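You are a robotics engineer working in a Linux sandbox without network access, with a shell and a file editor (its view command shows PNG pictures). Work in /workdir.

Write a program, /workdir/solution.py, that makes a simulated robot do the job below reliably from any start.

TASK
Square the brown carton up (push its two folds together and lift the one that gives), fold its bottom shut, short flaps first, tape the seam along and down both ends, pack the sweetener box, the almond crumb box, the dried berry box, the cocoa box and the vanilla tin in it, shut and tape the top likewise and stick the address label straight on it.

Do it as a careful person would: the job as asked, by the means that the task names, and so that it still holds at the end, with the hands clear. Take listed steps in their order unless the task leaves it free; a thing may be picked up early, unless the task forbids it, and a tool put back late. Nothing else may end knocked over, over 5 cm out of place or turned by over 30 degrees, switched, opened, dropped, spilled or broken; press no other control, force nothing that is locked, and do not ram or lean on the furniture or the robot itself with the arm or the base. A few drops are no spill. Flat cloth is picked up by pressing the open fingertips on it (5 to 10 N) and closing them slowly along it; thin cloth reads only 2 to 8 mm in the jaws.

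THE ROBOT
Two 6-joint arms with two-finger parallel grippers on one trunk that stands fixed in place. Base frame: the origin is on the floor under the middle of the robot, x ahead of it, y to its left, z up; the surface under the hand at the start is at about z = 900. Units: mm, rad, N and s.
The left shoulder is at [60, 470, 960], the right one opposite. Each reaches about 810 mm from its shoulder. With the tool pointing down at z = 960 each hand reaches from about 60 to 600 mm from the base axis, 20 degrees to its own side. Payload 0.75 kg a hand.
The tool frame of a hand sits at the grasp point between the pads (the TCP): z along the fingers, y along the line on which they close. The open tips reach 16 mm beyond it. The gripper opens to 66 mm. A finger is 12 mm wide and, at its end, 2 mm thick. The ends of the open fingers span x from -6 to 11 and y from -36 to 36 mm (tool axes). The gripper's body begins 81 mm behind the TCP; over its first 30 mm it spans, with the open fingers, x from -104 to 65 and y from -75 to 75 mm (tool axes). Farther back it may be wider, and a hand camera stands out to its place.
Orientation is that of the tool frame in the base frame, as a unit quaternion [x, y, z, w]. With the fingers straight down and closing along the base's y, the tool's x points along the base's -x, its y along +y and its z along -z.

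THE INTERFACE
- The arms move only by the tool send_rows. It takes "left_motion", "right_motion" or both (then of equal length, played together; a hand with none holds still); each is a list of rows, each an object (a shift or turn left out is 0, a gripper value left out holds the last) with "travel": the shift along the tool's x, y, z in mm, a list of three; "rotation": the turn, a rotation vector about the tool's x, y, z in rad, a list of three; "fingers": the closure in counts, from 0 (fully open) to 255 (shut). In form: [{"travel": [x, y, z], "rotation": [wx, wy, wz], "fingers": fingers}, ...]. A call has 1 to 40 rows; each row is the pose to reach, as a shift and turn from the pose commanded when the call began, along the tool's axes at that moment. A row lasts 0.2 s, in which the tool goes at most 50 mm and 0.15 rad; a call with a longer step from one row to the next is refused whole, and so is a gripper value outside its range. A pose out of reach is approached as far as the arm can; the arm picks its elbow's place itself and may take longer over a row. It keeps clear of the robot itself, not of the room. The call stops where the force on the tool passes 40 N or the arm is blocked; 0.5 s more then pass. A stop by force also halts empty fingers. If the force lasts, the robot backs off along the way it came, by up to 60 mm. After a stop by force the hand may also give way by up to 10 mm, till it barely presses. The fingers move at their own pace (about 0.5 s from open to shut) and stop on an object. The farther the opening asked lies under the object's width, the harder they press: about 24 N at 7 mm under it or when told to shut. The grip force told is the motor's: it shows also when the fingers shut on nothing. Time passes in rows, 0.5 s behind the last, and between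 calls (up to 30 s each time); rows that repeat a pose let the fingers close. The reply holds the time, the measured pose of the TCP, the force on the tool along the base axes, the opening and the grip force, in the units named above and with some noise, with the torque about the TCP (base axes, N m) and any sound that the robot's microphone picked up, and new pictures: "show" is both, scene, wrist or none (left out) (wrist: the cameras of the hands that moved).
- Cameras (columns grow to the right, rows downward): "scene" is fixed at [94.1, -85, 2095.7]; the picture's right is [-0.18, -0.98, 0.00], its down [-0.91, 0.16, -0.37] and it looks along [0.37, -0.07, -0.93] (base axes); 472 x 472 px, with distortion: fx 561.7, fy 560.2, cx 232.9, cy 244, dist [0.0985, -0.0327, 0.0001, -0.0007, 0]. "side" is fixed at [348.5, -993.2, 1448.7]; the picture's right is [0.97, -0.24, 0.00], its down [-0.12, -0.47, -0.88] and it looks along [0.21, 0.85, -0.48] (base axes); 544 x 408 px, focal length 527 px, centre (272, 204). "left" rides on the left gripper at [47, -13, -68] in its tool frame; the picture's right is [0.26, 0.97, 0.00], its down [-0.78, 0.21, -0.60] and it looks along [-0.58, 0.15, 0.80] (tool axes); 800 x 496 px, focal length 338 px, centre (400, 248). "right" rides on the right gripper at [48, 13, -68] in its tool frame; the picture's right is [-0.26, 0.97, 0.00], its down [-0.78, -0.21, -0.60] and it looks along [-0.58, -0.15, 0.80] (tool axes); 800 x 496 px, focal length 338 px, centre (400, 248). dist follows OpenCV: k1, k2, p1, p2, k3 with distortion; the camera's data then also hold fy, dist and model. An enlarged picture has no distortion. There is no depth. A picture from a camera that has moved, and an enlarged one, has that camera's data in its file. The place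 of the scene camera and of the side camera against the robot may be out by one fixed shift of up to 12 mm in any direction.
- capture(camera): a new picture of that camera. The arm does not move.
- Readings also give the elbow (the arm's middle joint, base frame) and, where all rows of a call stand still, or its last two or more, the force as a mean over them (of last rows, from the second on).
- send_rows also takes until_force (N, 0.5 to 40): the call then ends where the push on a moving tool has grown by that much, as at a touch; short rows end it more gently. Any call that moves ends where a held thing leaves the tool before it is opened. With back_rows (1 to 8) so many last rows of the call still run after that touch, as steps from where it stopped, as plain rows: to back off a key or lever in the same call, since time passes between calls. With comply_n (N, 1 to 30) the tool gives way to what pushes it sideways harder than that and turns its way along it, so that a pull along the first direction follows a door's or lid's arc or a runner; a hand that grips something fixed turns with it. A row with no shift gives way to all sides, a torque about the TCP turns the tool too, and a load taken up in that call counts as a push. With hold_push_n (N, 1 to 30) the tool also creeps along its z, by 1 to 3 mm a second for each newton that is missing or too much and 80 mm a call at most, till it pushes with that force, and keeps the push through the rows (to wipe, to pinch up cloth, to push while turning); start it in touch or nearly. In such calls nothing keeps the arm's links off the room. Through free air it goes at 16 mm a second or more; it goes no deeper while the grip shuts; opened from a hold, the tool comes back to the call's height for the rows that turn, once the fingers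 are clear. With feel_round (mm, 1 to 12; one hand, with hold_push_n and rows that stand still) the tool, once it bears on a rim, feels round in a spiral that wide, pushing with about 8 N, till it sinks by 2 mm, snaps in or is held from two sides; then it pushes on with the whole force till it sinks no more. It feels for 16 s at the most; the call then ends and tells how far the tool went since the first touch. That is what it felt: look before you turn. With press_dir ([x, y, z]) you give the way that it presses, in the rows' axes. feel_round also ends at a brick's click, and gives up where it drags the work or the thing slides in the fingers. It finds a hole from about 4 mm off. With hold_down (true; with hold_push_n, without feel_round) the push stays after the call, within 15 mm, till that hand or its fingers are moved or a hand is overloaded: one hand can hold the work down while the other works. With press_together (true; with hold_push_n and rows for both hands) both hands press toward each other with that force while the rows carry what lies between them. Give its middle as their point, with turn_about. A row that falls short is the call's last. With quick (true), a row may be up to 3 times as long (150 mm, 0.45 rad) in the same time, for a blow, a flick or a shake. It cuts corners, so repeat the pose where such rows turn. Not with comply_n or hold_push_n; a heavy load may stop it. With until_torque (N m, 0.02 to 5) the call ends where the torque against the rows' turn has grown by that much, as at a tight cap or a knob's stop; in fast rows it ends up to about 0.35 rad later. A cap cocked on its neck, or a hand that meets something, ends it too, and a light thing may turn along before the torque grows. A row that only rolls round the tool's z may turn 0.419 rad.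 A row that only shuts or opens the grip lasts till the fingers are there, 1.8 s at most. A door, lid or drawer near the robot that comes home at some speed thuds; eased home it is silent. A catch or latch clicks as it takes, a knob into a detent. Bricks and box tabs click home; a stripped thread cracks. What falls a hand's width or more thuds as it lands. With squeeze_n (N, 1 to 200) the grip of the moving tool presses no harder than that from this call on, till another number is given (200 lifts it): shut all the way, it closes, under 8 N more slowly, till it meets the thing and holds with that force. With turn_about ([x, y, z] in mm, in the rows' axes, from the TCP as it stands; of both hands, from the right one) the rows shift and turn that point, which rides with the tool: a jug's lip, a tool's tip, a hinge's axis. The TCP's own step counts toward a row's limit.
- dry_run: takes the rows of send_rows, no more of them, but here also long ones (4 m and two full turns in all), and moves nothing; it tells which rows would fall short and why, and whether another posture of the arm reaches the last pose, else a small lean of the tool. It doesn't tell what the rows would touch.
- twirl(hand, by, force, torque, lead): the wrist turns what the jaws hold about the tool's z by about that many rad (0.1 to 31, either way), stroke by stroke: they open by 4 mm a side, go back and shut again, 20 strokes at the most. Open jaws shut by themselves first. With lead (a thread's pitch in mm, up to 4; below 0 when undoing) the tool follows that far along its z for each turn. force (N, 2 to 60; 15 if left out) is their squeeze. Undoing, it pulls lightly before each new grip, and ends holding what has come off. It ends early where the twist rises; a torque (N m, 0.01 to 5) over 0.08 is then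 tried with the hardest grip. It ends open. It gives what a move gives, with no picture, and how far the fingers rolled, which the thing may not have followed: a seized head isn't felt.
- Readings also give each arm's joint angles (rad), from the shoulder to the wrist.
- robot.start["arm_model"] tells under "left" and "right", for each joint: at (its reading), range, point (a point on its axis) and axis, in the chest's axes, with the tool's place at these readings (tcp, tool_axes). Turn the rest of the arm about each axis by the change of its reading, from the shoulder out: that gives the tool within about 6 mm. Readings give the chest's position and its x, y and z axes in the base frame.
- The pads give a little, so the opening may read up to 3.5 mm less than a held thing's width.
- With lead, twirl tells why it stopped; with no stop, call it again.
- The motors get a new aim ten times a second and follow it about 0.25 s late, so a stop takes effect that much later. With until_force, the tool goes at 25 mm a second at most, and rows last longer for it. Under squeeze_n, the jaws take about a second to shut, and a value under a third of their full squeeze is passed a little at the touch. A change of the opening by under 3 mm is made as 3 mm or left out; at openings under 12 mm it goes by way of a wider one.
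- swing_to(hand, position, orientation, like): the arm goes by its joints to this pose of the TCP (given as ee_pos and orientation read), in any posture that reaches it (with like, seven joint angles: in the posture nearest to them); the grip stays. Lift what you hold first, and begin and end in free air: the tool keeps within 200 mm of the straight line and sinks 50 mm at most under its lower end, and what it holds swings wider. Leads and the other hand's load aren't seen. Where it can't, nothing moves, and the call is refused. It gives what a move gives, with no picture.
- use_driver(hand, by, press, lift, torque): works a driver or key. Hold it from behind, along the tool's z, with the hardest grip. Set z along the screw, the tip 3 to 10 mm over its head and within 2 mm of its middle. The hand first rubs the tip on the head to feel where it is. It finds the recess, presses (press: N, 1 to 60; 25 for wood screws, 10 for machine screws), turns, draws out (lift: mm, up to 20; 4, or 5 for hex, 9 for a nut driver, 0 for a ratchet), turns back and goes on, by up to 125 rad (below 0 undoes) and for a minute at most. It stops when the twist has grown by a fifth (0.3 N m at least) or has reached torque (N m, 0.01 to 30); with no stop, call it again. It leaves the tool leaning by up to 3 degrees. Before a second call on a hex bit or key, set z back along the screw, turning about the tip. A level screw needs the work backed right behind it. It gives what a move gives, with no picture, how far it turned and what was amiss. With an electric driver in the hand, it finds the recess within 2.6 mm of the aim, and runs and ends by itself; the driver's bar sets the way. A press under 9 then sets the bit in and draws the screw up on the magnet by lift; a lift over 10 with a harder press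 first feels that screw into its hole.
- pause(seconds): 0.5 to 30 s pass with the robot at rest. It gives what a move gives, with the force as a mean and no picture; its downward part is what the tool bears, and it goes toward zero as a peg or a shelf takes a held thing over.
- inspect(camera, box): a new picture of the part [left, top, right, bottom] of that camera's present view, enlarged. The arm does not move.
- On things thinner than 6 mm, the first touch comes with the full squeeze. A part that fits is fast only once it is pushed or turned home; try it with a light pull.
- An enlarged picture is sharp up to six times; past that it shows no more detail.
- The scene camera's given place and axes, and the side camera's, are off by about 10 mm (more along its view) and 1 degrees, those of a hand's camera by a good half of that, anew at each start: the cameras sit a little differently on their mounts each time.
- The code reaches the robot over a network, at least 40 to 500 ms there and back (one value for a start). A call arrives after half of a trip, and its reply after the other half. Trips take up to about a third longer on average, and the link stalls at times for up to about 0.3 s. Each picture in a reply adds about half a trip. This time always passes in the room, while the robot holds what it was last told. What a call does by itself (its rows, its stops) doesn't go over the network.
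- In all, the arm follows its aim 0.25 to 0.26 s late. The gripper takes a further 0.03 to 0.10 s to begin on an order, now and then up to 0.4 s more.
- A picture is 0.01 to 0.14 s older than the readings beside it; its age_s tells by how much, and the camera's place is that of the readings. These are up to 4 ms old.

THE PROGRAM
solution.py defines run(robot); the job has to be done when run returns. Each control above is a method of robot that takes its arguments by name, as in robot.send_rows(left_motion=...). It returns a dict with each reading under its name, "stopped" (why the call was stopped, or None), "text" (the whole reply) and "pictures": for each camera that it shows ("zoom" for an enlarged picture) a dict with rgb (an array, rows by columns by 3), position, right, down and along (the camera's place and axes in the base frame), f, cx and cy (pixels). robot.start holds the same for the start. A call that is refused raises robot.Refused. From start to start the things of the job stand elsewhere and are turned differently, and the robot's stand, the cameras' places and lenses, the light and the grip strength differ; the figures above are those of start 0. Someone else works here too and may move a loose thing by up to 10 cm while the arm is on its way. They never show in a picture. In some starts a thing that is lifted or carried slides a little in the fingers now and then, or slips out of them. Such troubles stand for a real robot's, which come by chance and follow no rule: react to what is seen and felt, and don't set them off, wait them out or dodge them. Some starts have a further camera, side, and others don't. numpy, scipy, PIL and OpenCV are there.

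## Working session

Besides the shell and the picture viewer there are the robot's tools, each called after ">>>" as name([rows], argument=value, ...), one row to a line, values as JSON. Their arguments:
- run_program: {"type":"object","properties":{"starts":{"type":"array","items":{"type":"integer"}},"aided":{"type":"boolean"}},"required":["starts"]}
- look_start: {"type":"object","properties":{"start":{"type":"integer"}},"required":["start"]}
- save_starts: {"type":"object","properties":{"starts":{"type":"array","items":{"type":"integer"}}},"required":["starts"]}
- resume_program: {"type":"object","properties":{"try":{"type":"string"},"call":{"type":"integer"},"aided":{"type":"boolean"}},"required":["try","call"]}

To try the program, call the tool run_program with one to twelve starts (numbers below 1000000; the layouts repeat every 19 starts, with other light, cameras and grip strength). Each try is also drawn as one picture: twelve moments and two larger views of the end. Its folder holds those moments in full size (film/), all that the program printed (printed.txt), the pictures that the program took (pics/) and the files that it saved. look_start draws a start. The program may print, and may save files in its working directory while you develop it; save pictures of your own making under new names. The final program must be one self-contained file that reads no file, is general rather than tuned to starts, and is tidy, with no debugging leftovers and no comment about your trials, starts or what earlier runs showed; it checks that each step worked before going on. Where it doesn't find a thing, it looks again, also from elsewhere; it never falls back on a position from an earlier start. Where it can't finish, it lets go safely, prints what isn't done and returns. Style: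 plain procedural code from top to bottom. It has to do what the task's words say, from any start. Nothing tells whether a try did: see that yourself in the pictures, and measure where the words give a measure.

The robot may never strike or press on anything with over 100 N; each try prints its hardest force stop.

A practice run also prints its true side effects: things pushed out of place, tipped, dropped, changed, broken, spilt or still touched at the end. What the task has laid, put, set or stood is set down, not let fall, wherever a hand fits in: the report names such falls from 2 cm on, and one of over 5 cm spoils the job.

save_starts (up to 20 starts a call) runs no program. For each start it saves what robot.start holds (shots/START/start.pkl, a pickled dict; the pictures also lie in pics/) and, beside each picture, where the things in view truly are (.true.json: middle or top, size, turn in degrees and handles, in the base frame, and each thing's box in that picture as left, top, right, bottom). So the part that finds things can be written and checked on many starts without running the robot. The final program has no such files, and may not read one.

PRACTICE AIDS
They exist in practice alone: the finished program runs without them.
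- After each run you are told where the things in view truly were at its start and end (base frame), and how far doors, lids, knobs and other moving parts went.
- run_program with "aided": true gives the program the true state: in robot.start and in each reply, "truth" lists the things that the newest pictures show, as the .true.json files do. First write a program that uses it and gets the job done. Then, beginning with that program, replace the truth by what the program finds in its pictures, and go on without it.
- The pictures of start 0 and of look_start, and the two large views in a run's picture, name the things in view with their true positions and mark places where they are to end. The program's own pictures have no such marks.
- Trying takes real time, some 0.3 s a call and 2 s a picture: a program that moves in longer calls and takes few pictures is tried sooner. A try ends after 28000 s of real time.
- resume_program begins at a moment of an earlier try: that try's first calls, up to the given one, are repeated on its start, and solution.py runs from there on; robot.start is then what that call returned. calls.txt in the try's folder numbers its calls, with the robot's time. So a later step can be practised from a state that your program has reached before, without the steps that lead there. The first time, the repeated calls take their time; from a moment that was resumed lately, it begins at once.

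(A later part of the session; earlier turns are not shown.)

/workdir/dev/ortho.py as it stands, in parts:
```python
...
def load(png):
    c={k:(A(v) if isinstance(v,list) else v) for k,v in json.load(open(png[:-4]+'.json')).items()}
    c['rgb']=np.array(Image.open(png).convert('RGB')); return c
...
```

```bash
cd /workdir && cat src/b_world.py && cat src/d_steps.py
```

```text
# ---------------------------------------------------------------- the things

TABLE = 900.0
HALF_LENGTH, HALF_WIDTH, WALL, FLAP, CARD = 105.0, 72.5, 96.0, 72.0, 3.0
LID = {'bottom': 171.0, 'top': 101.0}   # height of that end of the carton while it is up
LONG_HINGE, SHORT_HINGE = -1.5, -5.5    # the hinges' heights against that
FLOOR = 7.0
FLAT_REACH = WALL / 2 + FLAP            # from the flat carton's middle line to its flaps' edges
SLOT, PAIR = 178.0, 258.0               # from its left fold to its two long flaps, and to its two right ones

# Length, width and height of each item, and its place in the carton (across, along).
ITEMS = {'sweetener box': (vec(85, 48, 36), (33, -48)),
         'almond crumb box': (vec(85, 48, 36), (33, 48)),
         'dried berry box': (vec(62, 42, 34), (-35, -61)),
         'cocoa box': (vec(62, 42, 34), (-35, 61)),
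         'vanilla tin': (vec(43, 43, 40), (-35, 0))}
BOARD = vec(300, 320, 14)
LABEL = vec(114, 76)
LABEL_HEIGHT = 89.0

# The tape gun's frame: x from the handle to the roller, z along the roller.
ROLL, ROLL_RADIUS = vec(37, 9, 0), 54.0
ROLLER, ROLLER_RADIUS = vec(141.5, -50.4, 0), 12.0
HANDLE = vec(-42, -18.6, -21)
GUN_HEIGHT = 29.0


def flat_frame(x, y, azimuth, z=TABLE):
    return vec(x, y, z), rz(azimuth)


def standing(frame, size, *offset):
    """A block that stands on a frame's origin, or at an offset from it."""
    return block(at(frame, *(offset or (0, 0, 0))) + UP * size[2] / 2, frame[1], size)


def on_flap(half, hinge, angle, radius, outside=0):
    """Distance from the carton's middle, and height, of a point of a flap bent inward."""
    return (half - radius * sin(angle) + outside * cos(angle),
            hinge + radius * cos(angle) + outside * sin(angle))


def carton_blocks(end, short, long):
    """The carton's walls, and its upper flaps at these angles."""
    frame, blocks = S['carton'], []
    for turn, half, length, hinge, angle in ((0, HALF_WIDTH, HALF_LENGTH, LONG_HINGE, long),
                                             (90, HALF_LENGTH, HALF_WIDTH, SHORT_HINGE, short)):
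        for axes in (frame[1] @ rz(turn), frame[1] @ rz(turn + 180)):
            top = LID[end] + hinge
            out, up = on_flap(half, top, angle, FLAP / 2)
            blocks += [standing((frame[0], axes), (CARD, 2 * length, top), half, 0, 0),
                       block(at((frame[0], axes), out, 0, up), axes @ ry(-angle), (CARD, 2 * length, FLAP))]
    return blocks


def surroundings(but=None):
    """The table and what stands on it beside the carton, as blocks."""
    return [block((S['edge'] + 500, 0, TABLE - 50), np.eye(3), (1000, 3000, 100)),
            standing(S['board'], BOARD),
            standing(S['label'], (150, 124, LABEL_HEIGHT), 15, 0, -LABEL_HEIGHT),
            standing(S['gun'], (307, 125, 2 * GUN_HEIGHT), 0, 0, -GUN_HEIGHT),
            *(standing(S[name], size) for name, (size, _) in ITEMS.items() if name != but)]


# ---------------------------------------------------------------- helpers for the steps

PARK = {'left': (vec(200, 560, 1150), aim(30, 80)), 'right': (vec(200, -560, 1150), aim(-30, 80))}


def require(ok, trouble):
    if not ok:
        raise Failed(trouble)


def holds(hand, size):
    return size - 4.5 < width(hand) < size + 3 and width(hand) > 1


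def park(*hands):
    swing(**{h: PARK[h] for h in hands})


def back_off(hand, by, rise=0):
    """The pose that much farther back along the fingers, and higher."""
    return shifted(hand, -by * goal(hand)[1][:, 2] + rise * UP)


def moved_with(pose, old, new):
    """The pose of a hand that takes the frame old to new."""
    turn = new[1] @ old[1].T
    return new[0] + turn @ (pose[0] - old[0]), turn @ pose[1]


def plan_places():
    """Where the carton is squared and where it stands: right of the board, clear of the gun."""
    x = max(S['board'][0][0], 470)
    board_edge = S['board'][0][1] - BOARD[1] / 2
    gun_edge = S['gun'][0][1] + 63
    S['squaring'] = flat_frame(x - 20, min(board_edge - 50, 10), 0)
    S['creasing'] = flat_frame(x - 20, min(board_edge - 125, (board_edge + gun_edge) / 2 + 90), 0)
    centre = vec(x - 85, min(board_edge - 135, -170), TABLE)
    S['bench'] = centre, rz(heading(centre - SHOULDER['right']))


# ---------------------------------------------------------------- squaring the carton up

SKEW = -15   # the right hand's turn in the plane of the flap that it holds


def pull_to_edge():
    """Pulls the flat carton by its far edge until its near flaps overhang the table."""
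    near_edge = S['edge'] - 48
    for _ in range(5):
        flat = see_flat()
        if at(flat, -FLAT_REACH, -PAIR, 0)[0] < near_edge + 10:
            return flat
        across, middle = flat[1][:, 0], at(flat, 0, -SLOT, 0)
        behind = middle + X * (FLAT_REACH + 40 * abs(across[1]) + 13) / across[0]
        R = aim(0, 72)
        swing(right=(behind + 110 * UP, R, OPEN))
        move(speed=20, right=(behind + 18 * UP, R))
        settle('right')
        behind[2] = lower_until_stopped('right', 35) + 3
        rep('right', 'behind')  #D
        end = vec(min(near_edge + 2 * FLAT_REACH + 7, behind[0] - 30), *behind[1:])
        move(speed=8, right=[(behind, R), (end, R)])
        rep('right', 'pulled'); cart()  #D
        move(speed=20, right=[(end + 8 * X + 10 * UP, R), (end + 8 * X + 130 * UP, R)])
        park('right')
    raise Failed('the flat carton could not be pulled to the edge of the table')


def at_flap(flat, along, depth, height, dip, skew):
    """The open right hand with its lower fingertip that far in under the flat carton's near edge."""
    R = flat[1] @ aim(0, dip, -90) @ ry(skew)
    return at(flat, depth - FLAT_REACH, -along, height) - R[:, 1] * OPEN / 2, R, OPEN


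def shut_slowly(hand, shift=np.zeros(3)):
    p, R, opening = goal(hand)
    play({hand: [(p + shift * t, R, opening * (1 - t)) for t in np.linspace(0, 1, 8)[1:]]}, True)


def let_go_of_flap(flat):
    jaws('right', OPEN)
    move(speed=10, right=shifted('right', -55 * flat[1][:, 0]))
    move(speed=25, right=shifted('right', 130 * UP))
    park('right')


def raise_near_flaps():
    """Pinches the two right flaps where they overhang, which bends them up, and drags the carton into place."""
    flat = pull_to_edge()
    skew = next((k for k in (0, 10, 20) if stretch('right', *at_flap(flat, PAIR, -25, -22, 38, k)[:2]) > 190), 27)
    swing(right=at_flap(flat, PAIR, -15, 110, 38, skew))
    move(speed=20, right=[at_flap(flat, PAIR, -20, 20, 38, skew), at_flap(flat, PAIR, -16, -22, 38, skew)])
    settle('right')
    move(speed=8, keep_trim=True, right=at_flap(flat, PAIR, 22, -22, 38, skew))
    rep('right', 'under %d' % skew); cart()  #D
    shut_slowly('right', 35 * UP)
    rep('right', 'pair'); cart()  #D
    if holds('right', 2 * CARD):
        move(speed=10, spin=2.5, right=moved_with(goal('right'), flat, S['squaring']))
        wait(3)
        cart('dragged')  #D
        let_go_of_flap(S['squaring'])
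        cart('left')  #D
        return True
    let_go_of_flap(flat)
    return False


def pinch_upper_layer():
    """Takes the upper layer of the flat carton by its long flap alone."""
    for _ in range(4):
        if not raise_near_flaps():
            continue
        flat = see_flat(S['squaring'])
        swing(right=at_flap(flat, SLOT, -15, 110, 32, SKEW))
        move(speed=20, right=at_flap(flat, SLOT, -15, 13, 32, SKEW))
        settle('right')
        move(speed=6, keep_trim=True, right=at_flap(flat, SLOT, 25, 13, 32, SKEW))
        rep('right', 'in'); cart()  #D
        shut_slowly('right', -5 * UP)
        rep('right', 'pinch'); cart()  #D
        if holds('right', CARD):
            return flat
        let_go_of_flap(flat)
    raise Failed('the upper layer of the flat carton could not be pinched')


def stop_pose(point):
    """The left hand's pose with its fingertips at the left fold, clear of the board's things."""
    things = surroundings()[1:]
    poses = [(point, aim(azimuth, dip, roll), 0) for azimuth in range(-85, -34, 10)
             for dip in (42, 48, 54) for roll in (0, -45, 45)]
    poses = [p for p in poses if reachable('left', p[0] + 90 * UP, p[1]) and reachable('left', *p)]
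    require(poses, 'the left hand does not reach the left fold')
    return max(poses, key=lambda p: min(clearance('left', *p, things), 16) - abs(heading(p[1][:, 2]) + 70) / 20)


def push_folds_together(flat):
    """Holds the left fold back while the upper layer, with the right fold, is pushed up and at it."""
    along = flat[1][:, 1]
    point, R, _ = stop_pose(at(flat, -55, 16, 5))
    swing(left=(point + 130 * UP, R, 0))
    move(speed=20, left=(point + 14 * UP, R))
    settle('left')
    point[2] = lower_until_stopped('left', 35) + 1.5
    move(speed=5, left=(point, R))
    settle('left')
    move(speed=4, keep_trim=True, left=shifted('left', -14 * along))
    rep('left', 'stop'); cart()  #D
    start, R, _ = goal('right')
    span = 2 * HALF_WIDTH
    move(speed=8, keep_trim=True,
         right=[(start + along * (span * (1 - cos(a)) + 3) + UP * (span * sin(a) - 14), R)
                for a in (10, 20, 30, 45, 60, 75, 85, 94)])
    wait(4)
    rep('right', 'arc'); rep('left'); cart()  #D
    require(holds('right', CARD), 'the carton slipped from the fingers')
    move(speed=12, right=shifted('right', -60 * along + 25 * UP))
    move(speed=20, left=back_off('left', 30, 130))
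    park('left')


def crease_corners():
    """Leans the open tube on its left fold and bends it past square, so that it stays square."""
    def leaning(angle, roll, lift=0):
        span, frame = 2 * HALF_WIDTH, (S['creasing'][0] + (lift + 1) * UP, rx(-roll))
        return (at(frame, -82, -span * cos(angle) - (SLOT - span), span * sin(angle) + 6),
                frame[1] @ aim(0, 10, -90) @ ry(SKEW))

    move(speed=20, spin=5, right=leaning(58, 55, 35))
    cart('leaning')  #D
    move(speed=10, spin=3, right=[leaning(*a) for a in ((58, 55), (75, 45), (95, 30), (115, 15), (130, 5), (142, 3))])
    wait(6)
    rep('right', 'over'); cart()  #D
    move(speed=10, right=[leaning(115, 4), leaning(90, 4, 10), leaning(90, 0, 50)])
    cart('hang')  #D
    require(holds('right', CARD), 'the carton slipped from the fingers')


def stand_bottom_up():
    """Turns the tube's near end up and stands it as near to its place as the arm reaches."""
    centre, axes = S['bench']

    def holding(back, lift, dip):
        return (at((centre, axes), HALF_WIDTH - back, 72, LID['bottom'] + 33 + lift),
                axes @ aim(0, dip, -90) @ ry(SKEW))

    while not reachable('right', *holding(6, 10, 82)):
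        centre = centre - 5 * axes[:, 0]
    p, R = goal('right')[:2]
    high = vec(p[0], (p[1] + holding(0, 0, 0)[0][1]) / 2, 1200)
    move(speed=25, spin=5, right=[(high - 40 * UP, aim(5, 20, -90) @ ry(SKEW)),
                                  (high, aim(20, 50, -90) @ ry(SKEW)), holding(60, 85, 72)])
    cart('up')  #D
    move(speed=8, spin=3, right=[holding(40, 45, 80), holding(15, 22, 82), holding(6, 8, 82)])
    lower_until_stopped('right', 35)
    rep('right', 'stood'); cart()  #D
    move(speed=5, right=(where('right')[0], goal('right')[1]))
    jaws('right', 22)
    move(speed=12, right=back_off('right', 55))
    cart('free')  #D
    S['carton'] = centre, axes
    park('right')


def bring_to_bench(end):
    """Finds the standing carton and, if need be, drags it to its place by its near flap."""
    for _ in range(3):
        S['carton'] = carton = see_carton(end, 0, 0)
        turn = wrap(heading(carton[1][:, 0]) - heading(S['bench'][1][:, 0]))
        if norm(carton[0] - S['bench'][0]) < 16 and abs(turn) < 5:
            return
        R = carton[1] @ aim(90, 85)
        edge = at(carton, -HALF_WIDTH, 0, LID[end] + FLAP)
        swing(right=(edge + 35 * UP, R, 44))
        settle('right')
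        move(speed=12, right=(edge - 22 * UP, R))
        jaws('right', 0)
        if holds('right', CARD):
            move(speed=8, spin=2.5, right=moved_with(goal('right'), carton, S['bench']))
            S['carton'] = S['bench']
        jaws('right', 30)
        move(speed=15, right=shifted('right', 55 * UP))
        park('right')
    raise Failed('the carton could not be brought to its place')


def square_up():
    push_folds_together(pinch_upper_layer())
    crease_corners()
    stand_bottom_up()
    bring_to_bench('bottom')


# ---------------------------------------------------------------- folding flaps

def fold_short_flap(end, side):
    """Bends a short flap in between the fingers, then presses it down into the carton."""
    carton, hinge = S['carton'], LID[end] + SHORT_HINGE

    def pose(angle, radius, lean, opening, across=10):
        """The outer finger is on the flap."""
        out, up = on_flap(HALF_LENGTH, hinge, angle, radius)
        axes = carton[1] @ rx(side * lean)
        return (at(carton, across, side * out, up) - side * axes[:, 1] * opening / 2,
                axes @ aim(0, 80), opening)

    swing(right=(*pose(0, 105, 0, 0)[:2], 44))
    move(speed=20, right=pose(0, 84, 0, 0)[:2])
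    settle('right')
    move(speed=10, right=pose(0, 54, 0, 0)[:2])
    jaws('right', 0)
    rep('right', 'pinch'); cart()  #D
    require(holds('right', CARD), 'a short flap was not between the fingers')
    move(speed=5, spin=3.5, keep_trim=True, right=[pose(a, 50, a, 0) for a in range(0, 51, 10)])
    opened = (8, 14, 20, 26, 32, 38, 44, 44)
    play({'right': [(*pose(53 + k, 50, 50, w)[:2], late)
                    for k, (w, late) in enumerate(zip(opened, (3, *opened)))]}, True)
    move(speed=10, spin=6, right=[pose(62, 49, 33, 44), pose(66, 48, 16, 44), pose(70, 47, 0, 44, 20)])
    move(speed=6, right=[pose(a, 45, 0, 44, 20) for a in (80, 90, 105, 120)])
    cart('pressed')  #D
    move(speed=15, right=[pose(a, 50, 0, 44, 20) for a in (100, 80, 60, 40)] + [pose(25, 95, 0, 44, 20)])
    cart('free')  #D


def crease_short_flap(end, side):
    """Squeezes a short flap toward its wall: it springs back by two fifths of its bend."""
    carton, hinge = S['carton'], LID[end] + SHORT_HINGE

    def pose(angle, radius=42, opening=OPEN):
        """The inner finger is on the flap."""
        out, up = on_flap(HALF_LENGTH, hinge, angle, radius, 1.5)
        return at(carton, 20, side * (out + opening / 2), up), carton[1] @ aim(0, 80), opening

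    squeeze = [pose(130 + 22 * t, 42, OPEN - 45 * t) for t in np.linspace(0, 1, 8)]
    move(speed=20, right=[pose(35, 100), pose(55, 50)])
    settle('right')
    move(speed=7, right=[pose(90), pose(112), pose(130)])
    play({'right': squeeze})
    wait(9)
    rep('right', 'squeezed'); cart()  #D
    play({'right': squeeze[::-2] + squeeze[:1]})
    move(speed=15, right=[pose(105), pose(80), pose(35, 100), pose(20, 120)])
    cart('free')  #D


def fold_short_flaps(end):
    for side in (-1, 1):
        fold_short_flap(end, side)
        crease_short_flap(end, side)
        park('right')
        S['carton'] = see_carton(end, 0, 0)


def straddling(end, across, along, press, yaw=0):
    """The open left hand with its upper fingertip on the carton and its lower one off the left end."""
    R = S['carton'][1] @ aim(-90 - yaw, 35, 90)
    return at(S['carton'], across, along, LID[end] - press) - R[:, 1] * OPEN / 2, R, OPEN


def fold_long_flaps(end, start):
    """Pushes both long flaps shut at once, and leaves the left hand holding them."""
    carton, hinge = S['carton'], LID[end] + LONG_HINGE

    def near(angle, outside, along=76, radius=56):
        out, up = on_flap(HALF_WIDTH, hinge, angle, radius, outside)
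        return at(carton, -out, along, up), carton[1] @ aim(0, 45), 0

    def far(angle, outside, along=76):
        out, up = on_flap(HALF_WIDTH, hinge, angle, 56, outside)
        return straddling(end, out, along, LID[end] - up, 28)

    ready = {'left': far(start, 30), 'right': near(start, 30)}
    swing(left=(ready['left'][0] + carton[1] @ vec(20, 50, 70), *ready['left'][1:]),
          right=(ready['right'][0] + carton[1] @ vec(-30, -20, 50), *ready['right'][1:]))
    move(speed=20, **ready)
    settle('left', 'right')
    angles = np.linspace(start, 90, 10)
    move(speed=7, left=[far(a, 7 - max(a, 0) / 9) for a in angles], right=[near(a, 7 - max(a, 0) / 15) for a in angles])
    rep('left', 'shut'); rep('right'); cart()  #D
    move(speed=6, keep_trim=True, left=straddling(end, 14, 76, 22, 28), right=near(90, -8, 40, 46))
    wait(6)
    rep('left', 'held'); rep('right'); cart()  #D
    move(speed=5, spin=3, keep_trim=True, left=[straddling(end, 6, 74, 26, 14), straddling(end, 0, 68, 30)])
    rep('left', 'seam'); cart()  #D
    move(speed=12, right=[near(80, 15, 40, 46), near(45, 60, 20)])
    rep('left', 'alone'); cart()  #D
    park('right')
```

```bash
cd /workdir && cat dev/truth.py dev/devlib.py dev/r1.py dev/mk.py dev/dry.py
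```

```text
# ---- perception by the true state (development)
def T(name): return S['truth'].get(name) or S['truth'].get('brown carton '+name)
def dev_fresh():
    if not S.get('dry'): wait(0.5)
def dev_noise(f,mm=2.0,deg=1.0):
    g=np.random.default_rng(S['calls']); return f[0]+vec(*g.normal(0,mm,2),0),rz(g.normal(0,deg))@f[1]
def dev_item(name):
    t=T(name); return flat_frame(*t['centre'][:2],wrap(t['yaw']+90,180),t['centre'][2]-ITEMS[name][0][2]/2)
def survey():
    park('left','right')
    if not T('red tape gun') and not S.get('dry'):
        swing(right=(vec(380,-600,1100),aim(0,70))); note(S['robot'].capture(camera='right')); park('right')
    for n in ITEMS: S[n]=dev_item(n)
    s=S['sweetener box']; S['board']=(at(s,-90,45,-14),s[1])
    S['edge']=330 if s[0][0]>590 else 280; S['label']=see_label(); S['gun']=see_gun()
def see_label():
    t=T('address label'); return flat_frame(*t['centre'][:2],t['yaw']+90,TABLE+LABEL_HEIGHT)
def see_gun():
    t=T('red tape gun'); return flat_frame(*t['centre'][:2],t['yaw'],TABLE+GUN_HEIGHT)
def see_item(name):
    if S.get('dry'): return S[name]
    return dev_noise(dev_item(name))
def see_flat(expected=None):
    if S.get('dry') and expected: return expected
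    t=T('brown carton'); f=flat_frame(*t['centre'][:2],t['yaw']+90)
    if S.get('dry') and S['calls']>3: m=at(f,0,-73,0); return flat_frame(S['edge']+72,m[1]+178+135*sin(t['yaw']+90),0)
    return dev_noise((at(f,0,105,0),f[1]))
def see_carton(end,*_):
    if S.get('dry'): return S['carton']
    f,b,l=[vec(T(n)['centre'])*[1,1,0] for n in('brown carton','back wall','left wall')]
    o=(f+b)/2; a=wrap(heading(l-o)-90,180); a2=wrap(heading(b-f),180)
    print('    carton',o[:2],'psi %.1f shear %.1f'%(a,wrap(a2-a,180)))
    return dev_noise(flat_frame(*o[:2],a))
# ---- development aids
import pickle
from PIL import Image
np.set_printoptions(precision=1, suppress=True, linewidth=200)
def dev_note(r):
    S['now']={t['name']:t for t in r.get('truth',[])} if 'truth' in r else S.get('now',{})
    S.setdefault('truth',{}).update(S['now'])
    if r.get('stopped'): print('  STOP',S['calls'],r['stopped'])
    if r.get('heard'): print('  HEARD',S['calls'],r['heard'])
    if 'short' in r.get('text','').split('truth')[0]: print('  SHORT',S['calls'],[l for l in r['text'].split('\n') if 'short' in l][:2])
def dev_reach(h,p,R,q,q0):
    global Q_LOW,Q_HIGH
    a,b=Q_LOW,Q_HIGH; Q_LOW,Q_HIGH=a-9,b+9; print('  REACH',h,p,R[:,2]*100,round(stretch(h,p,R)),'from',q0,'to',inverse(h,p,within_reach(h,p,R))); Q_LOW,Q_HIGH=a,b
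def dev_path(paths): pass
def ckpt(name):
    st={k:v for k,v in S.items() if k not in('robot','read')}
    pickle.dump(st,open(f'ck_{name}.pkl','wb')); print('CKPT',name,S['calls'],'t',S['read'].get('t'))
def rep(h,tag=''):
    e=np.degrees(rotvec(where(h)[1]@goal(h)[1].T))
    print(S['calls'],tag,h[0],where(h)[0].round(),'lag',lag(h),'rot %.1f'%norm(e),'F',vec(S['read'][h+'_wrist_force']).astype(int),'w',width(h))
def cart(tag=''):
    o=['']
    for n,t in S.get('now',{}).items():
        if n=='brown carton': o[0]=f"C{vec(t['centre']).astype(int)} y{t['yaw']:.0f} t{t['tilt']}"
        elif n.startswith('brown carton') and 'now' in t and abs(t['now'])>=1.5:
            w=n.split(); o.append(w[2][0].upper()+w[3][0]+f"={t['now']:.0f}")
    print('   ',S['calls'],tag,' '.join(o[:1]+sorted(o[1:])))
def tell(word,tag=''):
    for n,t in S.get('now',{}).items():
        if word in n: print('   ',tag,n,t['centre'],t.get('yaw'),t.get('tilt'),t.get('handles',''))
def snap(cam,P=None,rad=200,name='s'):
    if S.get('dry') or cam not in S['dcams'] and P is not None: return
    if P is None: p=note(S['robot'].capture(camera=cam))['pictures'][cam]
    else:
        c=S['dcams'][cam]; d=P-vec(c['position']); z=d@vec(c['along']); h,w=c['shape']
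        u=vec(c['cx']+c['f']*(d@vec(c['right']))/z,c['cy']+c['f']*(d@vec(c['down']))/z); s=min(h/2,rad*c['f']/z); sx=s*w/h
        u=np.clip(u,[sx,s],[w-sx,h-s])
        p=note(S['robot'].inspect(camera=cam,box=[int(max(0,u[0]-sx)),int(max(0,u[1]-s)),int(min(w,u[0]+sx)),int(min(h,u[1]+s))]))['pictures']['zoom']
    Image.fromarray(p['rgb']).save(name+'.png')
def dev_begin(robot):
    S.update(robot=robot,read=dict(robot.start),heard=[],calls=0)
    if STATE: S.update(STATE)
    else:
        S['dcams']={k:{**{a:b for a,b in c.items() if a!='rgb'},'shape':c['rgb'].shape[:2]} for k,c in robot.start['pictures'].items() if k in('scene','side')}
        for h in SHOULDER: restart_arm(h,False)
    dev_note(robot.start)
import builtins
def dev_quiet():
    "prints go to log.txt; only CKPT/FAILED/STOP lines to stdout"
    if S.get('dry'): return
    f=open('log.txt','w')
    def p(*a,**k):
        builtins.print(*a,file=f,flush=True)
        if str(a[0]).strip().startswith(('FAILED','STOP','!')): builtins.print(*a)
    globals()['print']=p
def run(robot):
    dev_begin(robot); dev_quiet()
    try:
        survey(); plan_places()
        square_up(); ckpt('stand')
        fold_short_flaps('bottom'); ckpt('short')
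        fold_long_flaps('bottom',0); ckpt('long')
    except Failed as e:
        if S.get('dry'): raise
        print('FAILED',e)
#!/usr/bin/env python3
"mk.py [run:ckpt] runner.py -> solution.py (src/a_base, vision given by $V, steps, devlib, runner)"
import sys,os,pickle,base64,zlib,glob
a=sys.argv[1:]; pre='STATE=None\n'
if ':' in a[0]:
    run,ck=a.pop(0).split(':'); d=glob.glob(f'/workdir/runs/{run}*')[0]
    st=pickle.load(open(f'{d}/ck_{ck}.pkl','rb'))
    print(d.split('/')[-1],'call',st['calls'])
    pre='import pickle,base64,zlib\nSTATE=pickle.loads(zlib.decompress(base64.b64decode(%r)))\n'%base64.b64encode(zlib.compress(pickle.dumps(st))).decode()
fs=['src/a_base.py','src/b_world.py']+os.environ.get('V','dev/truth.py').split()+['src/d_steps.py','dev/devlib.py']+['dev/'+f for f in a]
open('/workdir/solution.py','w').write(pre+''.join(open('/workdir/'+f).read()+'\n' for f in fs))
"dry.py [starts]: runs ../solution.py against a kinematic stand-in; reports reach and clearance"
import sys,os,io,json,glob,pickle,contextlib,traceback,numpy as np
from scipy.spatial.transform import Rotation as Rot
src=open('/workdir/solution.py').read(); code=compile(src,'solution.py','exec'); L=src.split('\n')
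os.makedirs('/tmp/dry',exist_ok=True); os.chdir('/tmp/dry')
V='-v' in sys.argv; starts=[int(a) for a in sys.argv[1:] if a!='-v'] or [0,1,2,3,4,5,6,7,8,9,10,11,12,14,15]
def segd(a,b,c,d):
    P=a+(b-a)*np.linspace(0,1,12)[:,None]; Q=c+(d-c)*np.linspace(0,1,12)[:,None]
    return np.linalg.norm(P[:,None]-Q[None],axis=2).min()
for s in starts:
    G={}; exec(code,G); S=G['S']
    st=pickle.load(open(f'/workdir/shots/{s}/start.pkl','rb')); tr={}
    for f in glob.glob(f'/workdir/shots/{s}/pics/*.true.json'):
        t=json.load(open(f))
        for x in (t if isinstance(t,list) else t['things']): tr[x['name']]=x
    c=tr['sweetener box']['centre']
    tr.setdefault('red tape gun',{'name':'red tape gun','centre':[c[0]-92,c[1]-646,929],'yaw':0})
    st['truth']=list(tr.values()); clock=[0]
    class R:
        start=st
        class Refused(Exception): pass
        def rd(s):
            r={'text':'','stopped':None,'truth':[],'t':clock[0]}
            for h in('left','right'):
                p,Rm,w=S[h]['goal']; r[h+'_ee_pos']=p-Rm[:,2]*16; r[h+'_orientation']=Rot.from_matrix(Rm).as_quat(); r[h+'_joint angles']=np.insert(S[h]['q'],2,0); r[h+'_grip_width']=w
            return r
        def send_rows(s,**k): clock[0]+=.9+.2*len(next(iter(k.values()))); return s.rd()
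        def pause(s,seconds): clock[0]+=seconds; return s.rd()
    worst={}
    def stepname():
        names=[f.name for f in traceback.extract_stack() if f.filename=='solution.py' and f.name not in('play','move','swing','jaws','settle','park','run','<lambda>')]
        return names[-1] if names else 'run'
    def pts(h,p,Rm,w):
        P=G['hand_points'](h,w); P[:,:3]=p+P[:,:3]@Rm.T; q=G['inverse'](h,p,Rm)
        if q is not None:
            _,_,e,wr=G['forward'](h,q); P=np.vstack([P,[[*(wr+(e-wr)*t),38] for t in np.linspace(.1,1,8)]])
        return P
    def dev_path(paths):
        if 'gun' not in S: return
        nm=stepname(); n=len(next(iter(paths.values())))
        def put(k,d):
            if d<worst.get((nm,k),999): worst[nm,k]=d
        for i in sorted({*range(0,n,2),n-1}):
            P={}
            for h in('left','right'):
                p,Rm,w=paths[h][i] if h in paths else S[h]['goal']; R2=G['within_reach'](h,p,Rm); P[h]=pts(h,p,R2,w)
                if h in paths: put(h[0]+'lean',-np.degrees(np.linalg.norm(G['rotvec'](Rm.T@R2)))*10+30)
            put('arms',(np.linalg.norm(P['left'][:,None,:3]-P['right'][None,:,:3],axis=2)-P['left'][:,None,3]-P['right'][None,:,3]).min())
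            obs=dict(zip(['table','board','feeder','gun','sweet','almond','berry','cocoa','tin'],G['surroundings']()))
            obs['sheet']=G['block']((c[0]+185,c[1]-405,1033),G['ry'](30),(10,460,310))
            for h in paths:
                for k,o in obs.items(): put(h[0]+k,G['distance'](P[h][np.r_[12:72,84:len(P[h])]],o))
    G['dev_path']=dev_path
    G['holds']=lambda *a: True
    for f in('rep','cart','tell','snap','ckpt'): G[f]=lambda *a,**k: None
    def low(hand,most,step=7):
        G['move'](**{hand:G['shifted'](hand,-G['UP']*most*.4)}); return G['goal'](hand)[0][2]
    G['lower_until_stopped']=low
    if 'dry_patch' in G: G['dry_patch'](G)
    S['dry']=True; out=io.StringIO(); msg='ok'
    try:
        with contextlib.redirect_stdout(out): G['run'](R())
    except Exception as e:
        tb=[f for f in traceback.extract_tb(e.__traceback__) if f.filename=='solution.py' and f.name not in('play','move','commands','<dictcomp>','run')]
        msg='FAIL '+repr(e)[:150]+''.join('\n     '+f.name+': '+L[f.lineno-1].strip()[:110] for f in tb[-2:])+''.join('\n   '+l for l in out.getvalue().split('\n') if 'REACH' in l)
    if V: print(out.getvalue())
    print(s,f"{S['calls']} calls {clock[0]:.0f}s",msg,' '.join(f'{a[:14]}/{b}={d:.0f}' if 'lean' not in b else f'{a[:14]}/{b}={(30-d)/10:.0f}' for (a,b),d in worst.items() if d<(4 if 'table' in b else 10) and 'lean' not in b or 'lean' in b and d<-40))
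```

```bash
cd /workdir && for s in 0 1; do echo == $s; head -40 runs/054_start$s/log.txt | cut -c1-170; done; ls runs | tail -12; grep -n -i "pinch\|in \|slot" runs/053_start6/log.txt | head -12; python3 - <<'E'
import json,glob
t=json.load(open(glob.glob('shots/1/pics/*scene.true.json')[0]))
for x in (t if isinstance(t,list) else t['things']):
    if 'carton' in x['name'] or 'board' in x['name']: print({k:v for k,v in x.items() if k!='box'})
E
```

```text
== 0
9 behind r [ 664. -310.  905.] lag [ 0.5 -1.8  8.4] rot 0.8 F [ 4  1 12] w 65.5
10 pulled r [ 530. -312.  905.] lag [ 0.8 -3.  -3.1] rot 0.3 F [10  2 -1] w 66.0
    10  C[ 391 -232  902] y-87 t0 Bw=178 Lw=2 Rw=2
15 under 27 r [ 325. -387.  903.] lag [-0.   0.2 -0.7] rot 0.4 F [-3 -3  0] w 66.0
    15  C[ 393 -231  902] y-86 t0 Bw=178 Rw=2
16 pair r [ 327. -387.  943.] lag [2.4 0.3 4. ] rot 1.0 F [ 0  0 -4] w 15.1
    16  C[ 405 -226  925] y-85 t12 Bb=-8 Bw=178 Rb=8 Rw=2
  HEARD 20 thud
  REACH right [-183.7 -389.1 1036. ] [ 74.2 -26.4 -61.6] 475 from [-0.6 -0.7  1.8  0.   1.8 -0.1] to [2.8 0.3 1.5 0.  2.3 1.6]
FAILED the right hand cannot reach [-184. -389. 1036.]
== 1
9 behind r [ 597. -310.  904.] lag [1.2 1.4 6.8] rot 0.7 F [ 3  0 10] w 65.9
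10 pulled r [ 481. -312.  906.] lag [ 1.7 -0.7 -0.6] rot 0.2 F [9 3 0] w 65.9
    10  C[ 354 -245  902] y-96 t0 Bw=178 Lw=2
15 under 27 r [ 262. -389.  904.] lag [-0.8 -0.3 -0.4] rot 0.5 F [-2 -5  0] w 65.9
    15  C[ 353 -245  902] y-96 t0 Bw=178 Lw=2
16 pair r [ 265. -388.  944.] lag [ 2.2 -0.   5.3] rot 1.2 F [ 0 -1 -1] w 16.0
    16  C[ 362 -244  923] y-96 t10 Bb=-9 Bt=-2 Bw=178 Ft=3 Lw=2 Rb=9
  SHORT 22 ["right hand out of reach, approached as far as the arm can: row 8 (row 8: the arm would meet the robot's body; short by 13.0 mm and 0.0 rad)"]
  SHORT 23 ["right hand out of reach, approached as far as the arm can: row 1 (row 1: the arm would meet the robot's body; short by 12.0 mm and 0.0 rad)"]
  SHORT 24 ["right hand out of reach, approached as far as the arm can: row 1 (row 1: the arm would meet the robot's body; short by 10.0 mm and 0.0 rad)"]
  SHORT 25 ["right hand out of reach, approached as far as the arm can: row 1 (row 1: the arm would meet the robot's body; short by 10.0 mm and 0.0 rad)"]
26 under 27 r [ 224. -403.  917.] lag [-2.  -0.2 13.1] rot 0.5 F [-2  1  0] w 65.9
    26  C[ 312 -257  902] y-95 t0 Bw=178 Lw=2
27 pair r [ 226. -400.  953.] lag [ 0.7  2.6 14.2] rot 0.7 F [ 0  0 -4] w 13.8
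    27  C[ 329 -252  923] y-93 t11 Bb=-8 Bw=178 Ft=2 Lw=2 Rb=8
34 under 27 r [ 233. -397.  947.] lag [-5.3  1.8 43.2] rot 2.1 F [-2 -3  0] w 65.9
    34  C[ 325 -251  902] y-94 t0 Bw=178 Lw=2
35 pair r [ 234. -394.  984.] lag [-4.6  4.4 45.1] rot 1.5 F [-1  0 -6] w 0.0
    35  C[ 325 -251  902] y-94 t0 Bw=178 Lw=2
42 under 27 r [ 233. -397.  949.] lag [-4.6  1.1 44.8] rot 2.2 F [-2 -1  0] w 65.9
    42  C[ 325 -251  902] y-94 t0 Bw=178 Lw=2
43 pair r [ 233. -395.  984.] lag [-4.6  2.9 45.3] rot 1.4 F [ 1 -1 -4] w 0.0
    43  C[ 325 -251  902] y-94 t0 Bw=178 Lw=2
FAILED the upper layer of the flat carton could not be pinched
048_start16
049_start16
050_start16
051_start16
052_start16
053_start0
053_start1
053_start6
053_start7
054_start0
054_start1
054_start7
2:12 in r [ 318. -139.  933.] lag [ 0.4 -0.3  1. ] rot 0.4 F [-4 -6  4] w 65.3
4:13 pinch r [ 321. -141.  928.] lag [ 3.3 -2.5 -4.2] rot 1.0 F [-1 -3  0] w 0.0
{'name': 'brown carton', 'centre': [464.0, -244.0, 902.0], 'size': [210.0, 96.0, 4.0], 'yaw': -109.0, 'tilt': 0, 'foot_top_z': [900.0, 903.0]}
{'name': 'brown carton inside', 'top': [424.0, -230.0, 976.0], 'size': [198.0, 133.0], 'yaw': -109.0}
{'name': 'brown carton left bottom flap', 'centre': [398.0, -187.0, 908.0], 'handles': [[363.0, -199.0, 909.0]], 'moves': 'turns', 'axis': [-0.33, -0.94, 0.03], 'pivot': [432.0, -199.0, 908.0], 'now': 0.0, 'shut_open': [90.0, 0.0]}
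{'name': 'brown carton front bottom flap', 'centre': [383.0, -216.0, 902.0], 'handles': [[367.0, -175.0, 902.0]], 'moves': 'turns', 'axis': [0.33, 0.94, 0.0], 'pivot': [418.0, -228.0, 902.0], 'now': 0.0, 'shut_open': [90.0, 0.0]}
{'name': 'brown carton left wall', 'centre': [474.0, -213.0, 908.0], 'moves': 'turns', 'axis': [-0.94, 0.33, 0.0], 'pivot': [450.0, -282.0, 909.0], 'now': 2.0, 'shut_open': [90.0, 0.0]}
{'name': 'brown carton back bottom flap', 'centre': [336.0, -353.0, 911.0], 'handles': [[298.0, -376.0, 911.0]], 'moves': 'turns', 'axis': [-0.33, -0.94, 0.0], 'pivot': [371.0, -365.0, 911.0], 'now': 0.0, 'shut_open': [90.0, 0.0]}
{'name': 'brown carton right bottom flap', 'centre': [329.0, -385.0, 904.0], 'handles': [[309.0, -354.0, 903.0]], 'moves': 'turns', 'axis': [0.33, 0.94, -0.03], 'pivot': [364.0, -397.0, 904.0], 'now': -0.0, 'shut_open': [90.0, 0.0]}
{'name': 'brown carton back wall', 'centre': [416.0, -381.0, 911.0], 'moves': 'turns', 'axis': [-0.94, 0.33, 0.0], 'pivot': [382.0, -480.0, 909.0], 'now': 178.0, 'shut_open': [90.0, 0.0]}
```

```bash
cd /workdir && for s in 6 7 1 0; do echo == $s; head -14 runs/053_start$s/log.txt | cut -c1-150; done; grep -n "def \|arc\|F " runs/014_start*/printed.txt | head -30 | cut -c1-170
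```

```text
== 6
7 touch 2.7 skew 0 r [ 317. -137.  934.] lag [2.  1.5 8.2] rot 1.1 F [-1  0 11] w 64.3
12 in r [ 318. -139.  933.] lag [ 0.4 -0.3  1. ] rot 0.4 F [-4 -6  4] w 65.3
    12  C[416 -77 902] y-96 t0 Bb=2 Bw=178 Lw=2 Rw=2
13 pinch r [ 321. -141.  928.] lag [ 3.3 -2.5 -4.2] rot 1.0 F [-1 -3  0] w 0.0
    13  C[433 -83 910] y-96 t4 Bw=174 Lw=6 Rw=6
  HEARD 17 thud, thud
FAILED the right hand met nothing below it
== 7
9 touch 8.7 skew 25 r [ 375. -412.  938.] lag [ 2.9 -1.7  7.2] rot 1.1 F [0 0 6] w 65.2
14 in r [ 372. -411.  934.] lag [-2.9 -1.6 -2.7] rot 0.8 F [-6 -4  0] w 66.0
    14  C[ 430 -290  902] y-63 t0 Bw=178 Lw=2
15 pinch r [ 373. -408.  935.] lag [-1.5  1.7 -1.8] rot 0.5 F [-5  0  0] w 0.0
    15  C[ 434 -284  902] y-64 t0 Bw=178 Lw=2
26 touch 10.3 skew 20 r [ 388. -390.  939.] lag [2.3 2.3 7.3] rot 1.5 F [-1  0  8] w 65.2
31 in r [ 390. -390.  939.] lag [2.  0.8 0.5] rot 0.5 F [-4 -3  2] w 66.0
    31  C[ 445 -281  902] y-65 t0 Bw=178 Lw=2
32 pinch r [ 392. -390.  941.] lag [3.2 0.6 2.1] rot 0.7 F [-1 -1  1] w 0.0
    32  C[ 445 -281  902] y-65 t0 Bw=178 Lw=2
40 touch 5.8 skew 20 r [ 397. -384.  937.] lag [1.8 0.5 5.8] rot 1.4 F [-3  0 10] w 64.8
45 in r [ 398. -382.  936.] lag [-0.   0.7  2.5] rot 0.8 F [-10  -3  10] w 64.4
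    45  C[ 450 -279  902] y-66 t0 Bw=178 Lw=2
46 pinch r [ 396. -382.  929.] lag [-1.5  0.4 -5.2] rot 1.0 F [0 1 0] w 0.0
== 1
8 touch 13.7 skew 0 r [ 355. -281.  945.] lag [1.2 1.2 5.2] rot 1.0 F [-1 -1  8] w 65.3
13 in r [ 356. -283.  943.] lag [-0.4  0.   0.2] rot 0.2 F [-4 -4  0] w 65.9
    13  C[ 479 -249  902] y-108 t0 Bw=178 Lw=2
14 pinch r [ 358. -281.  944.] lag [1.9 1.4 1.3] rot 0.5 F [ 0 -1  1] w 0.0
    14  C[ 480 -250  902] y-108 t0 Bw=178 Lw=2
21 touch 14.9 skew 0 r [ 372. -289.  944.] lag [ 1.8 -0.2  4.9] rot 0.9 F [-3  1 11] w 64.6
26 in r [ 372. -288.  945.] lag [-1.1  1.9  0.7] rot 0.4 F [-5 -4  1] w 65.6
    26  C[ 489 -251  902] y-108 t0 Bw=178 Lw=2
27 pinch r [ 373. -287.  944.] lag [-0.1  2.6 -0. ] rot 0.6 F [-2 -1  0] w 0.0
    27  C[ 489 -251  902] y-108 t0 Bw=178 Lw=2
37 touch 11.9 skew 0 r [ 381. -287.  944.] lag [2.  0.6 4.9] rot 0.8 F [0 0 9] w 65.0
42 in r [ 381. -288.  941.] lag [-0.6  0.8  0. ] rot 0.2 F [-4 -4  1] w 65.9
    42  C[ 503 -256  902] y-108 t0 Bw=178 Lw=2
43 pinch r [ 382. -288.  941.] lag [ 0.4  1.  -0.3] rot 0.3 F [-2 -2  0] w 0.0
== 0
8 touch 6.6 skew 0 r [ 434. -322.  938.] lag [ 1.5 -1.3  5.1] rot 1.1 F [0 0 8] w 65.5
13 in r [ 436. -321.  938.] lag [ 0.9 -1.2  1.7] rot 0.3 F [-6 -2  3] w 65.8
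    13  C[ 534 -235  902] y-83 t0 Bw=178 Lw=2 Rw=2
14 pinch r [ 437. -321.  936.] lag [ 1.5 -1.3 -0.5] rot 0.6 F [-3  0  0] w 0.0
    14  C[ 534 -235  902] y-83 t0 Bw=178 Lw=2 Rw=2
25 touch 8.1 skew 0 r [ 452. -316.  938.] lag [0.7 1.6 5.1] rot 1.2 F [0 0 6] w 65.5
28 in r [ 454. -317.  938.] lag [0.  0.2 0.8] rot 0.4 F [-7 -1  2] w 66.0
    28  C[ 536 -235  902] y-83 t0 Bw=178 Lw=2 Rw=2
29 pinch r [ 456. -318.  939.] lag [ 1.6 -0.5  1.9] rot 0.4 F [-4  0  1] w 0.0
    29  C[ 536 -235  902] y-83 t0 Bw=178 Lw=2 Rw=2
39 touch 5.2 skew 0 r [ 456. -315.  938.] lag [1.2 1.8 5.2] rot 0.9 F [ 0 -1  8] w 65.3
44 in r [ 458. -315.  938.] lag [0.6 1.8 3.5] rot 0.6 F [-6  0  3] w 65.8
    44  C[ 552 -232  902] y-83 t0 Bw=178 Lw=2 Rw=2
45 pinch r [ 459. -317.  936.] lag [2.1 0.3 1.6] rot 0.6 F [-1 -1 -1] w 0.0
3:10 top l p [443.7 -91.7 922.2] e [3.5 0.  8.9] [-1.2 -0.4  0.3] F [ 0. -2.  7.] w 0.0
4:11 press l p [446.7 -94.3 921.9] e [ 6.5 -2.6 20.6] [-2.4 -1.3  0.4] F [ 1. -2. 10.] w 0.0
5:17 table r p [ 337.8 -265.2  937. ] e [-0.3  2.8  8.6] [ 0.6 -0.8  0.3] F [-8. -3. 15.] w 65.0
6:22  r p [ 339.7 -267.8  941. ] e [ 1.6  0.2 -0.5] [-0.2  0.  -0.2] F [ 0. -0. -6.] w 65.9
9:25  r p [ 348.8 -267.2  943.5] e [1.7 0.8 2. ] [ 0.6 -0.3 -0.3] F [-3. -5.  0.] w 65.9
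11:26  r p [ 356.9 -266.7  941.9] e [0.8 1.3 0.4] [ 0.3  0.1 -0.3] F [-6. -6. -0.] w 65.9
13:27  r p [ 365.3 -267.   941.4] e [ 0.2  1.  -0.1] [ 0.3  0.2 -0.4] F [-6. -6.  0.] w 65.9
15:30  r p [ 377.7 -266.8  941.3] e [ 0.6  1.2 -0.2] [ 0.1  0.1 -0.4] F [-6. -5.  1.] w 65.9
17:31  r p [ 388.8 -268.3  941.8] e [-0.3 -0.3  0.3] [ 0.3  0.3 -0.5] F [-6. -5. -1.] w 65.9
19:32  r p [ 399.5 -267.2  941. ] e [-1.6  0.8 -0.5] [ 0.2  0.4 -0.2] F [-10.  -6.   1.] w 65.9
21:33  r p [ 411.4 -265.7  941.1] e [-1.7  2.3 -0.4] [0.3 0.4 0.1] F [-10.  -6.   1.] w 65.9
23:34  r p [ 422.9 -264.7  941.2] e [-2.2  3.3 -0.3] [-0.2  0.1  0.4] F [-10.  -4.   2.] w 65.9
```

```bash
cd /workdir && for f in e3 e5 e6; do echo "## $f"; cut -c1-210 dev/$f.py; done; ls runs | head -16
```

```text
## e3
def run(robot):
    init(robot); S['cams']=robot.start['pictures']
    c=S['cams']['side']; P=A(400,-300,1100); v=unit(P-c['position'])
    sv={}
    z=-c['down']*-1; z=unit(z-v*(z@v))
    for name,R,f in [('x_open',frame(z,x=v),0),('x_shut',frame(z,x=v),255),('y_shut',frame(z,y=v),255)]:
        swing('right',P,R); grip('right',f); rep('right',name)
        p=zoom('side',P-z*55,120,name); sv[name]=(p,meas('right'))
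    pickle.dump(sv,open('grip.pkl','wb'))
    RL=tilt(-55,50); RR=DOWN
    yl,yr=-90,-445
    swing('right',A(475,-460,1050),RR)
    move(left=tip([440,yl+25,1050],RL),right=tip([475,yr-12,1000],RR),v=40,fingers={'left':255,'right':255})
    move(left=tip([460,yl+12,920],RL),right=tip([475,yr-12,920],RR),v=20); rep('left');rep('right')
    for k in range(6):
        move(**{h:(S['cmd'][h][0]-A(0,0,4),None) for h in SH},v=2); rep('left');rep('right')
    cart()
    zoom('side',[475,-445,915],60,'a0'); zoom('scene',[618,-560,930],40,'gun_tip')
## e5
def run(robot):
    init(robot); S['cams']=CAMS
    pl,RL=meas('left'); pr,RR=meas('right')
    move(left=(pl+A(-20,30,80),RL),right=(pr+A(0,0,7),RR),v=15)
    move(right=(pr+A(0,68,7),RR),v=10); cart()
    C=A(T('brown carton')['centre']) if T('brown carton') else None
    t=T('brown carton right wall'); print(t); 
    yr=t['centre'][1]-72.5; yl=yr+355; x=t['centre'][0]
    RL=tilt(-70,55,90); RR=tilt(90,62,-90)
    print(ik('left',*tip([x,yl+10,905],RL)),ik('right',*tip([x,yr-10,905],RR)))
    move(left=tip([x,yl+12,990],RL),right=[(pr+A(0,55,80),DOWN),tip([x,yr-12,990],RR)],v=30); rep('left');rep('right')
    move(left=tip([x,yl+12,925],RL),right=tip([x,yr-12,920],RR),v=20)
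    z0={}
    for h in SH:
        for k in range(9):
            z=meas(h)[0][2]; move(**{h:(S['cmd'][h][0]-A(0,0,5),None)},v=2.5)
            if z-meas(h)[0][2]<1: break
        rep(h,'table'); z0[h]=meas(h)[0][2]
    def lift(h,z):
        for k in range(12):
            d=z-meas(h)[0][2]
            if d<0.4: break
            move(**{h:(S['cmd'][h][0]+A(0,0,max(d,1.5)),None)},v=5)
        rep(h,'lift')
    lift('left',z0['left']+0.8); lift('right',z0['right']+6)
    move(left=(S['cmd']['left'][0]+A(0,-12,0),None),right=(S['cmd']['right'][0]+A(0,12,0),None),v=4); rep('left');rep('right'); cart()
    zoom('scene',[x,yl,905],35,'l0'); zoom('scene',[x,yr,905],35,'r0')
    for k in range(5):
        move(left=(S['cmd']['left'][0]+A(0,-2,0),None),right=(S['cmd']['right'][0]+A(0,10,3),None),v=4); rep('right'); cart()
    rep('left')
    for k in range(4):
        move(right=(S['cmd']['right'][0]+A(0,3,12),None),v=4); rep('right'); cart()
    zoom('scene',[x,yl,905],35,'l1'); zoom('scene',[475,-230,950],230,'a90')
## e6
def run(robot):
    init(robot); S['cams']=robot.start['pictures']
    rng=np.random.default_rng(int(abs(robot.start['left_ee_pos'][0])*10))
    log=[]
    def okpath(h,p,R):
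        q=S['q'][h]
        for pp,RR in interp(*S['cmd'][h],p,R,20):
            qn=ik(h,pp,RR,q)
            if qn is None or np.abs(qn-q).max()>0.25 or wdist(h,pp,RR)>598 or (qn<QLO+.1).any() or (qn>QHI-.1).any(): return None
            q=qn
        return q
    S['q']={}
    for h,s in SGN.items():
        swing(h,A(380,-s*330,1150),tilt(s*20,70)); S['q'][h]=ik(h,*S['cmd'][h])
    for i in range(70):
        g={}
        for h,s in SGN.items():
            while 1:
                if i%5==0:
                    p=A(rng.uniform(280,560),-s*rng.uniform(100 ,560 if s>0 else 400),rng.uniform(1100,1230)); R=tilt(az(h,p)+rng.uniform(-25,25),rng.uniform(35,95),rng.uniform(-90,90))
                else:
                    sc=rng.choice([2,6,20]); p=S['cmd'][h][0]+rng.normal(size=3)*sc; R=S['cmd'][h][1]@rv(rng.normal(size=3)*sc/400)
                q=okpath(h,p,R)
                if q is not None and p[2]>1090: break
            g[h]=(p,R); S['q'][h]=q
        r=move(v=40,**g)
        if r['stopped'] or 'short' in r['text']: print(i,r['text']); break
        log.append({h:(S['q'][h],joints(h),meas(h),A(r[h+'_wrist_force']),g[h]) for h in SH})
    pickle.dump(log,open('log.pkl','wb'))
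002_start0
003_start0
004_start0
005_start16
006_start16
007_start16
008_start16
009_start16
009_start25
010_start16
011_start16
012_start16
013_start16
014_start16
015_start16
016_start16
```

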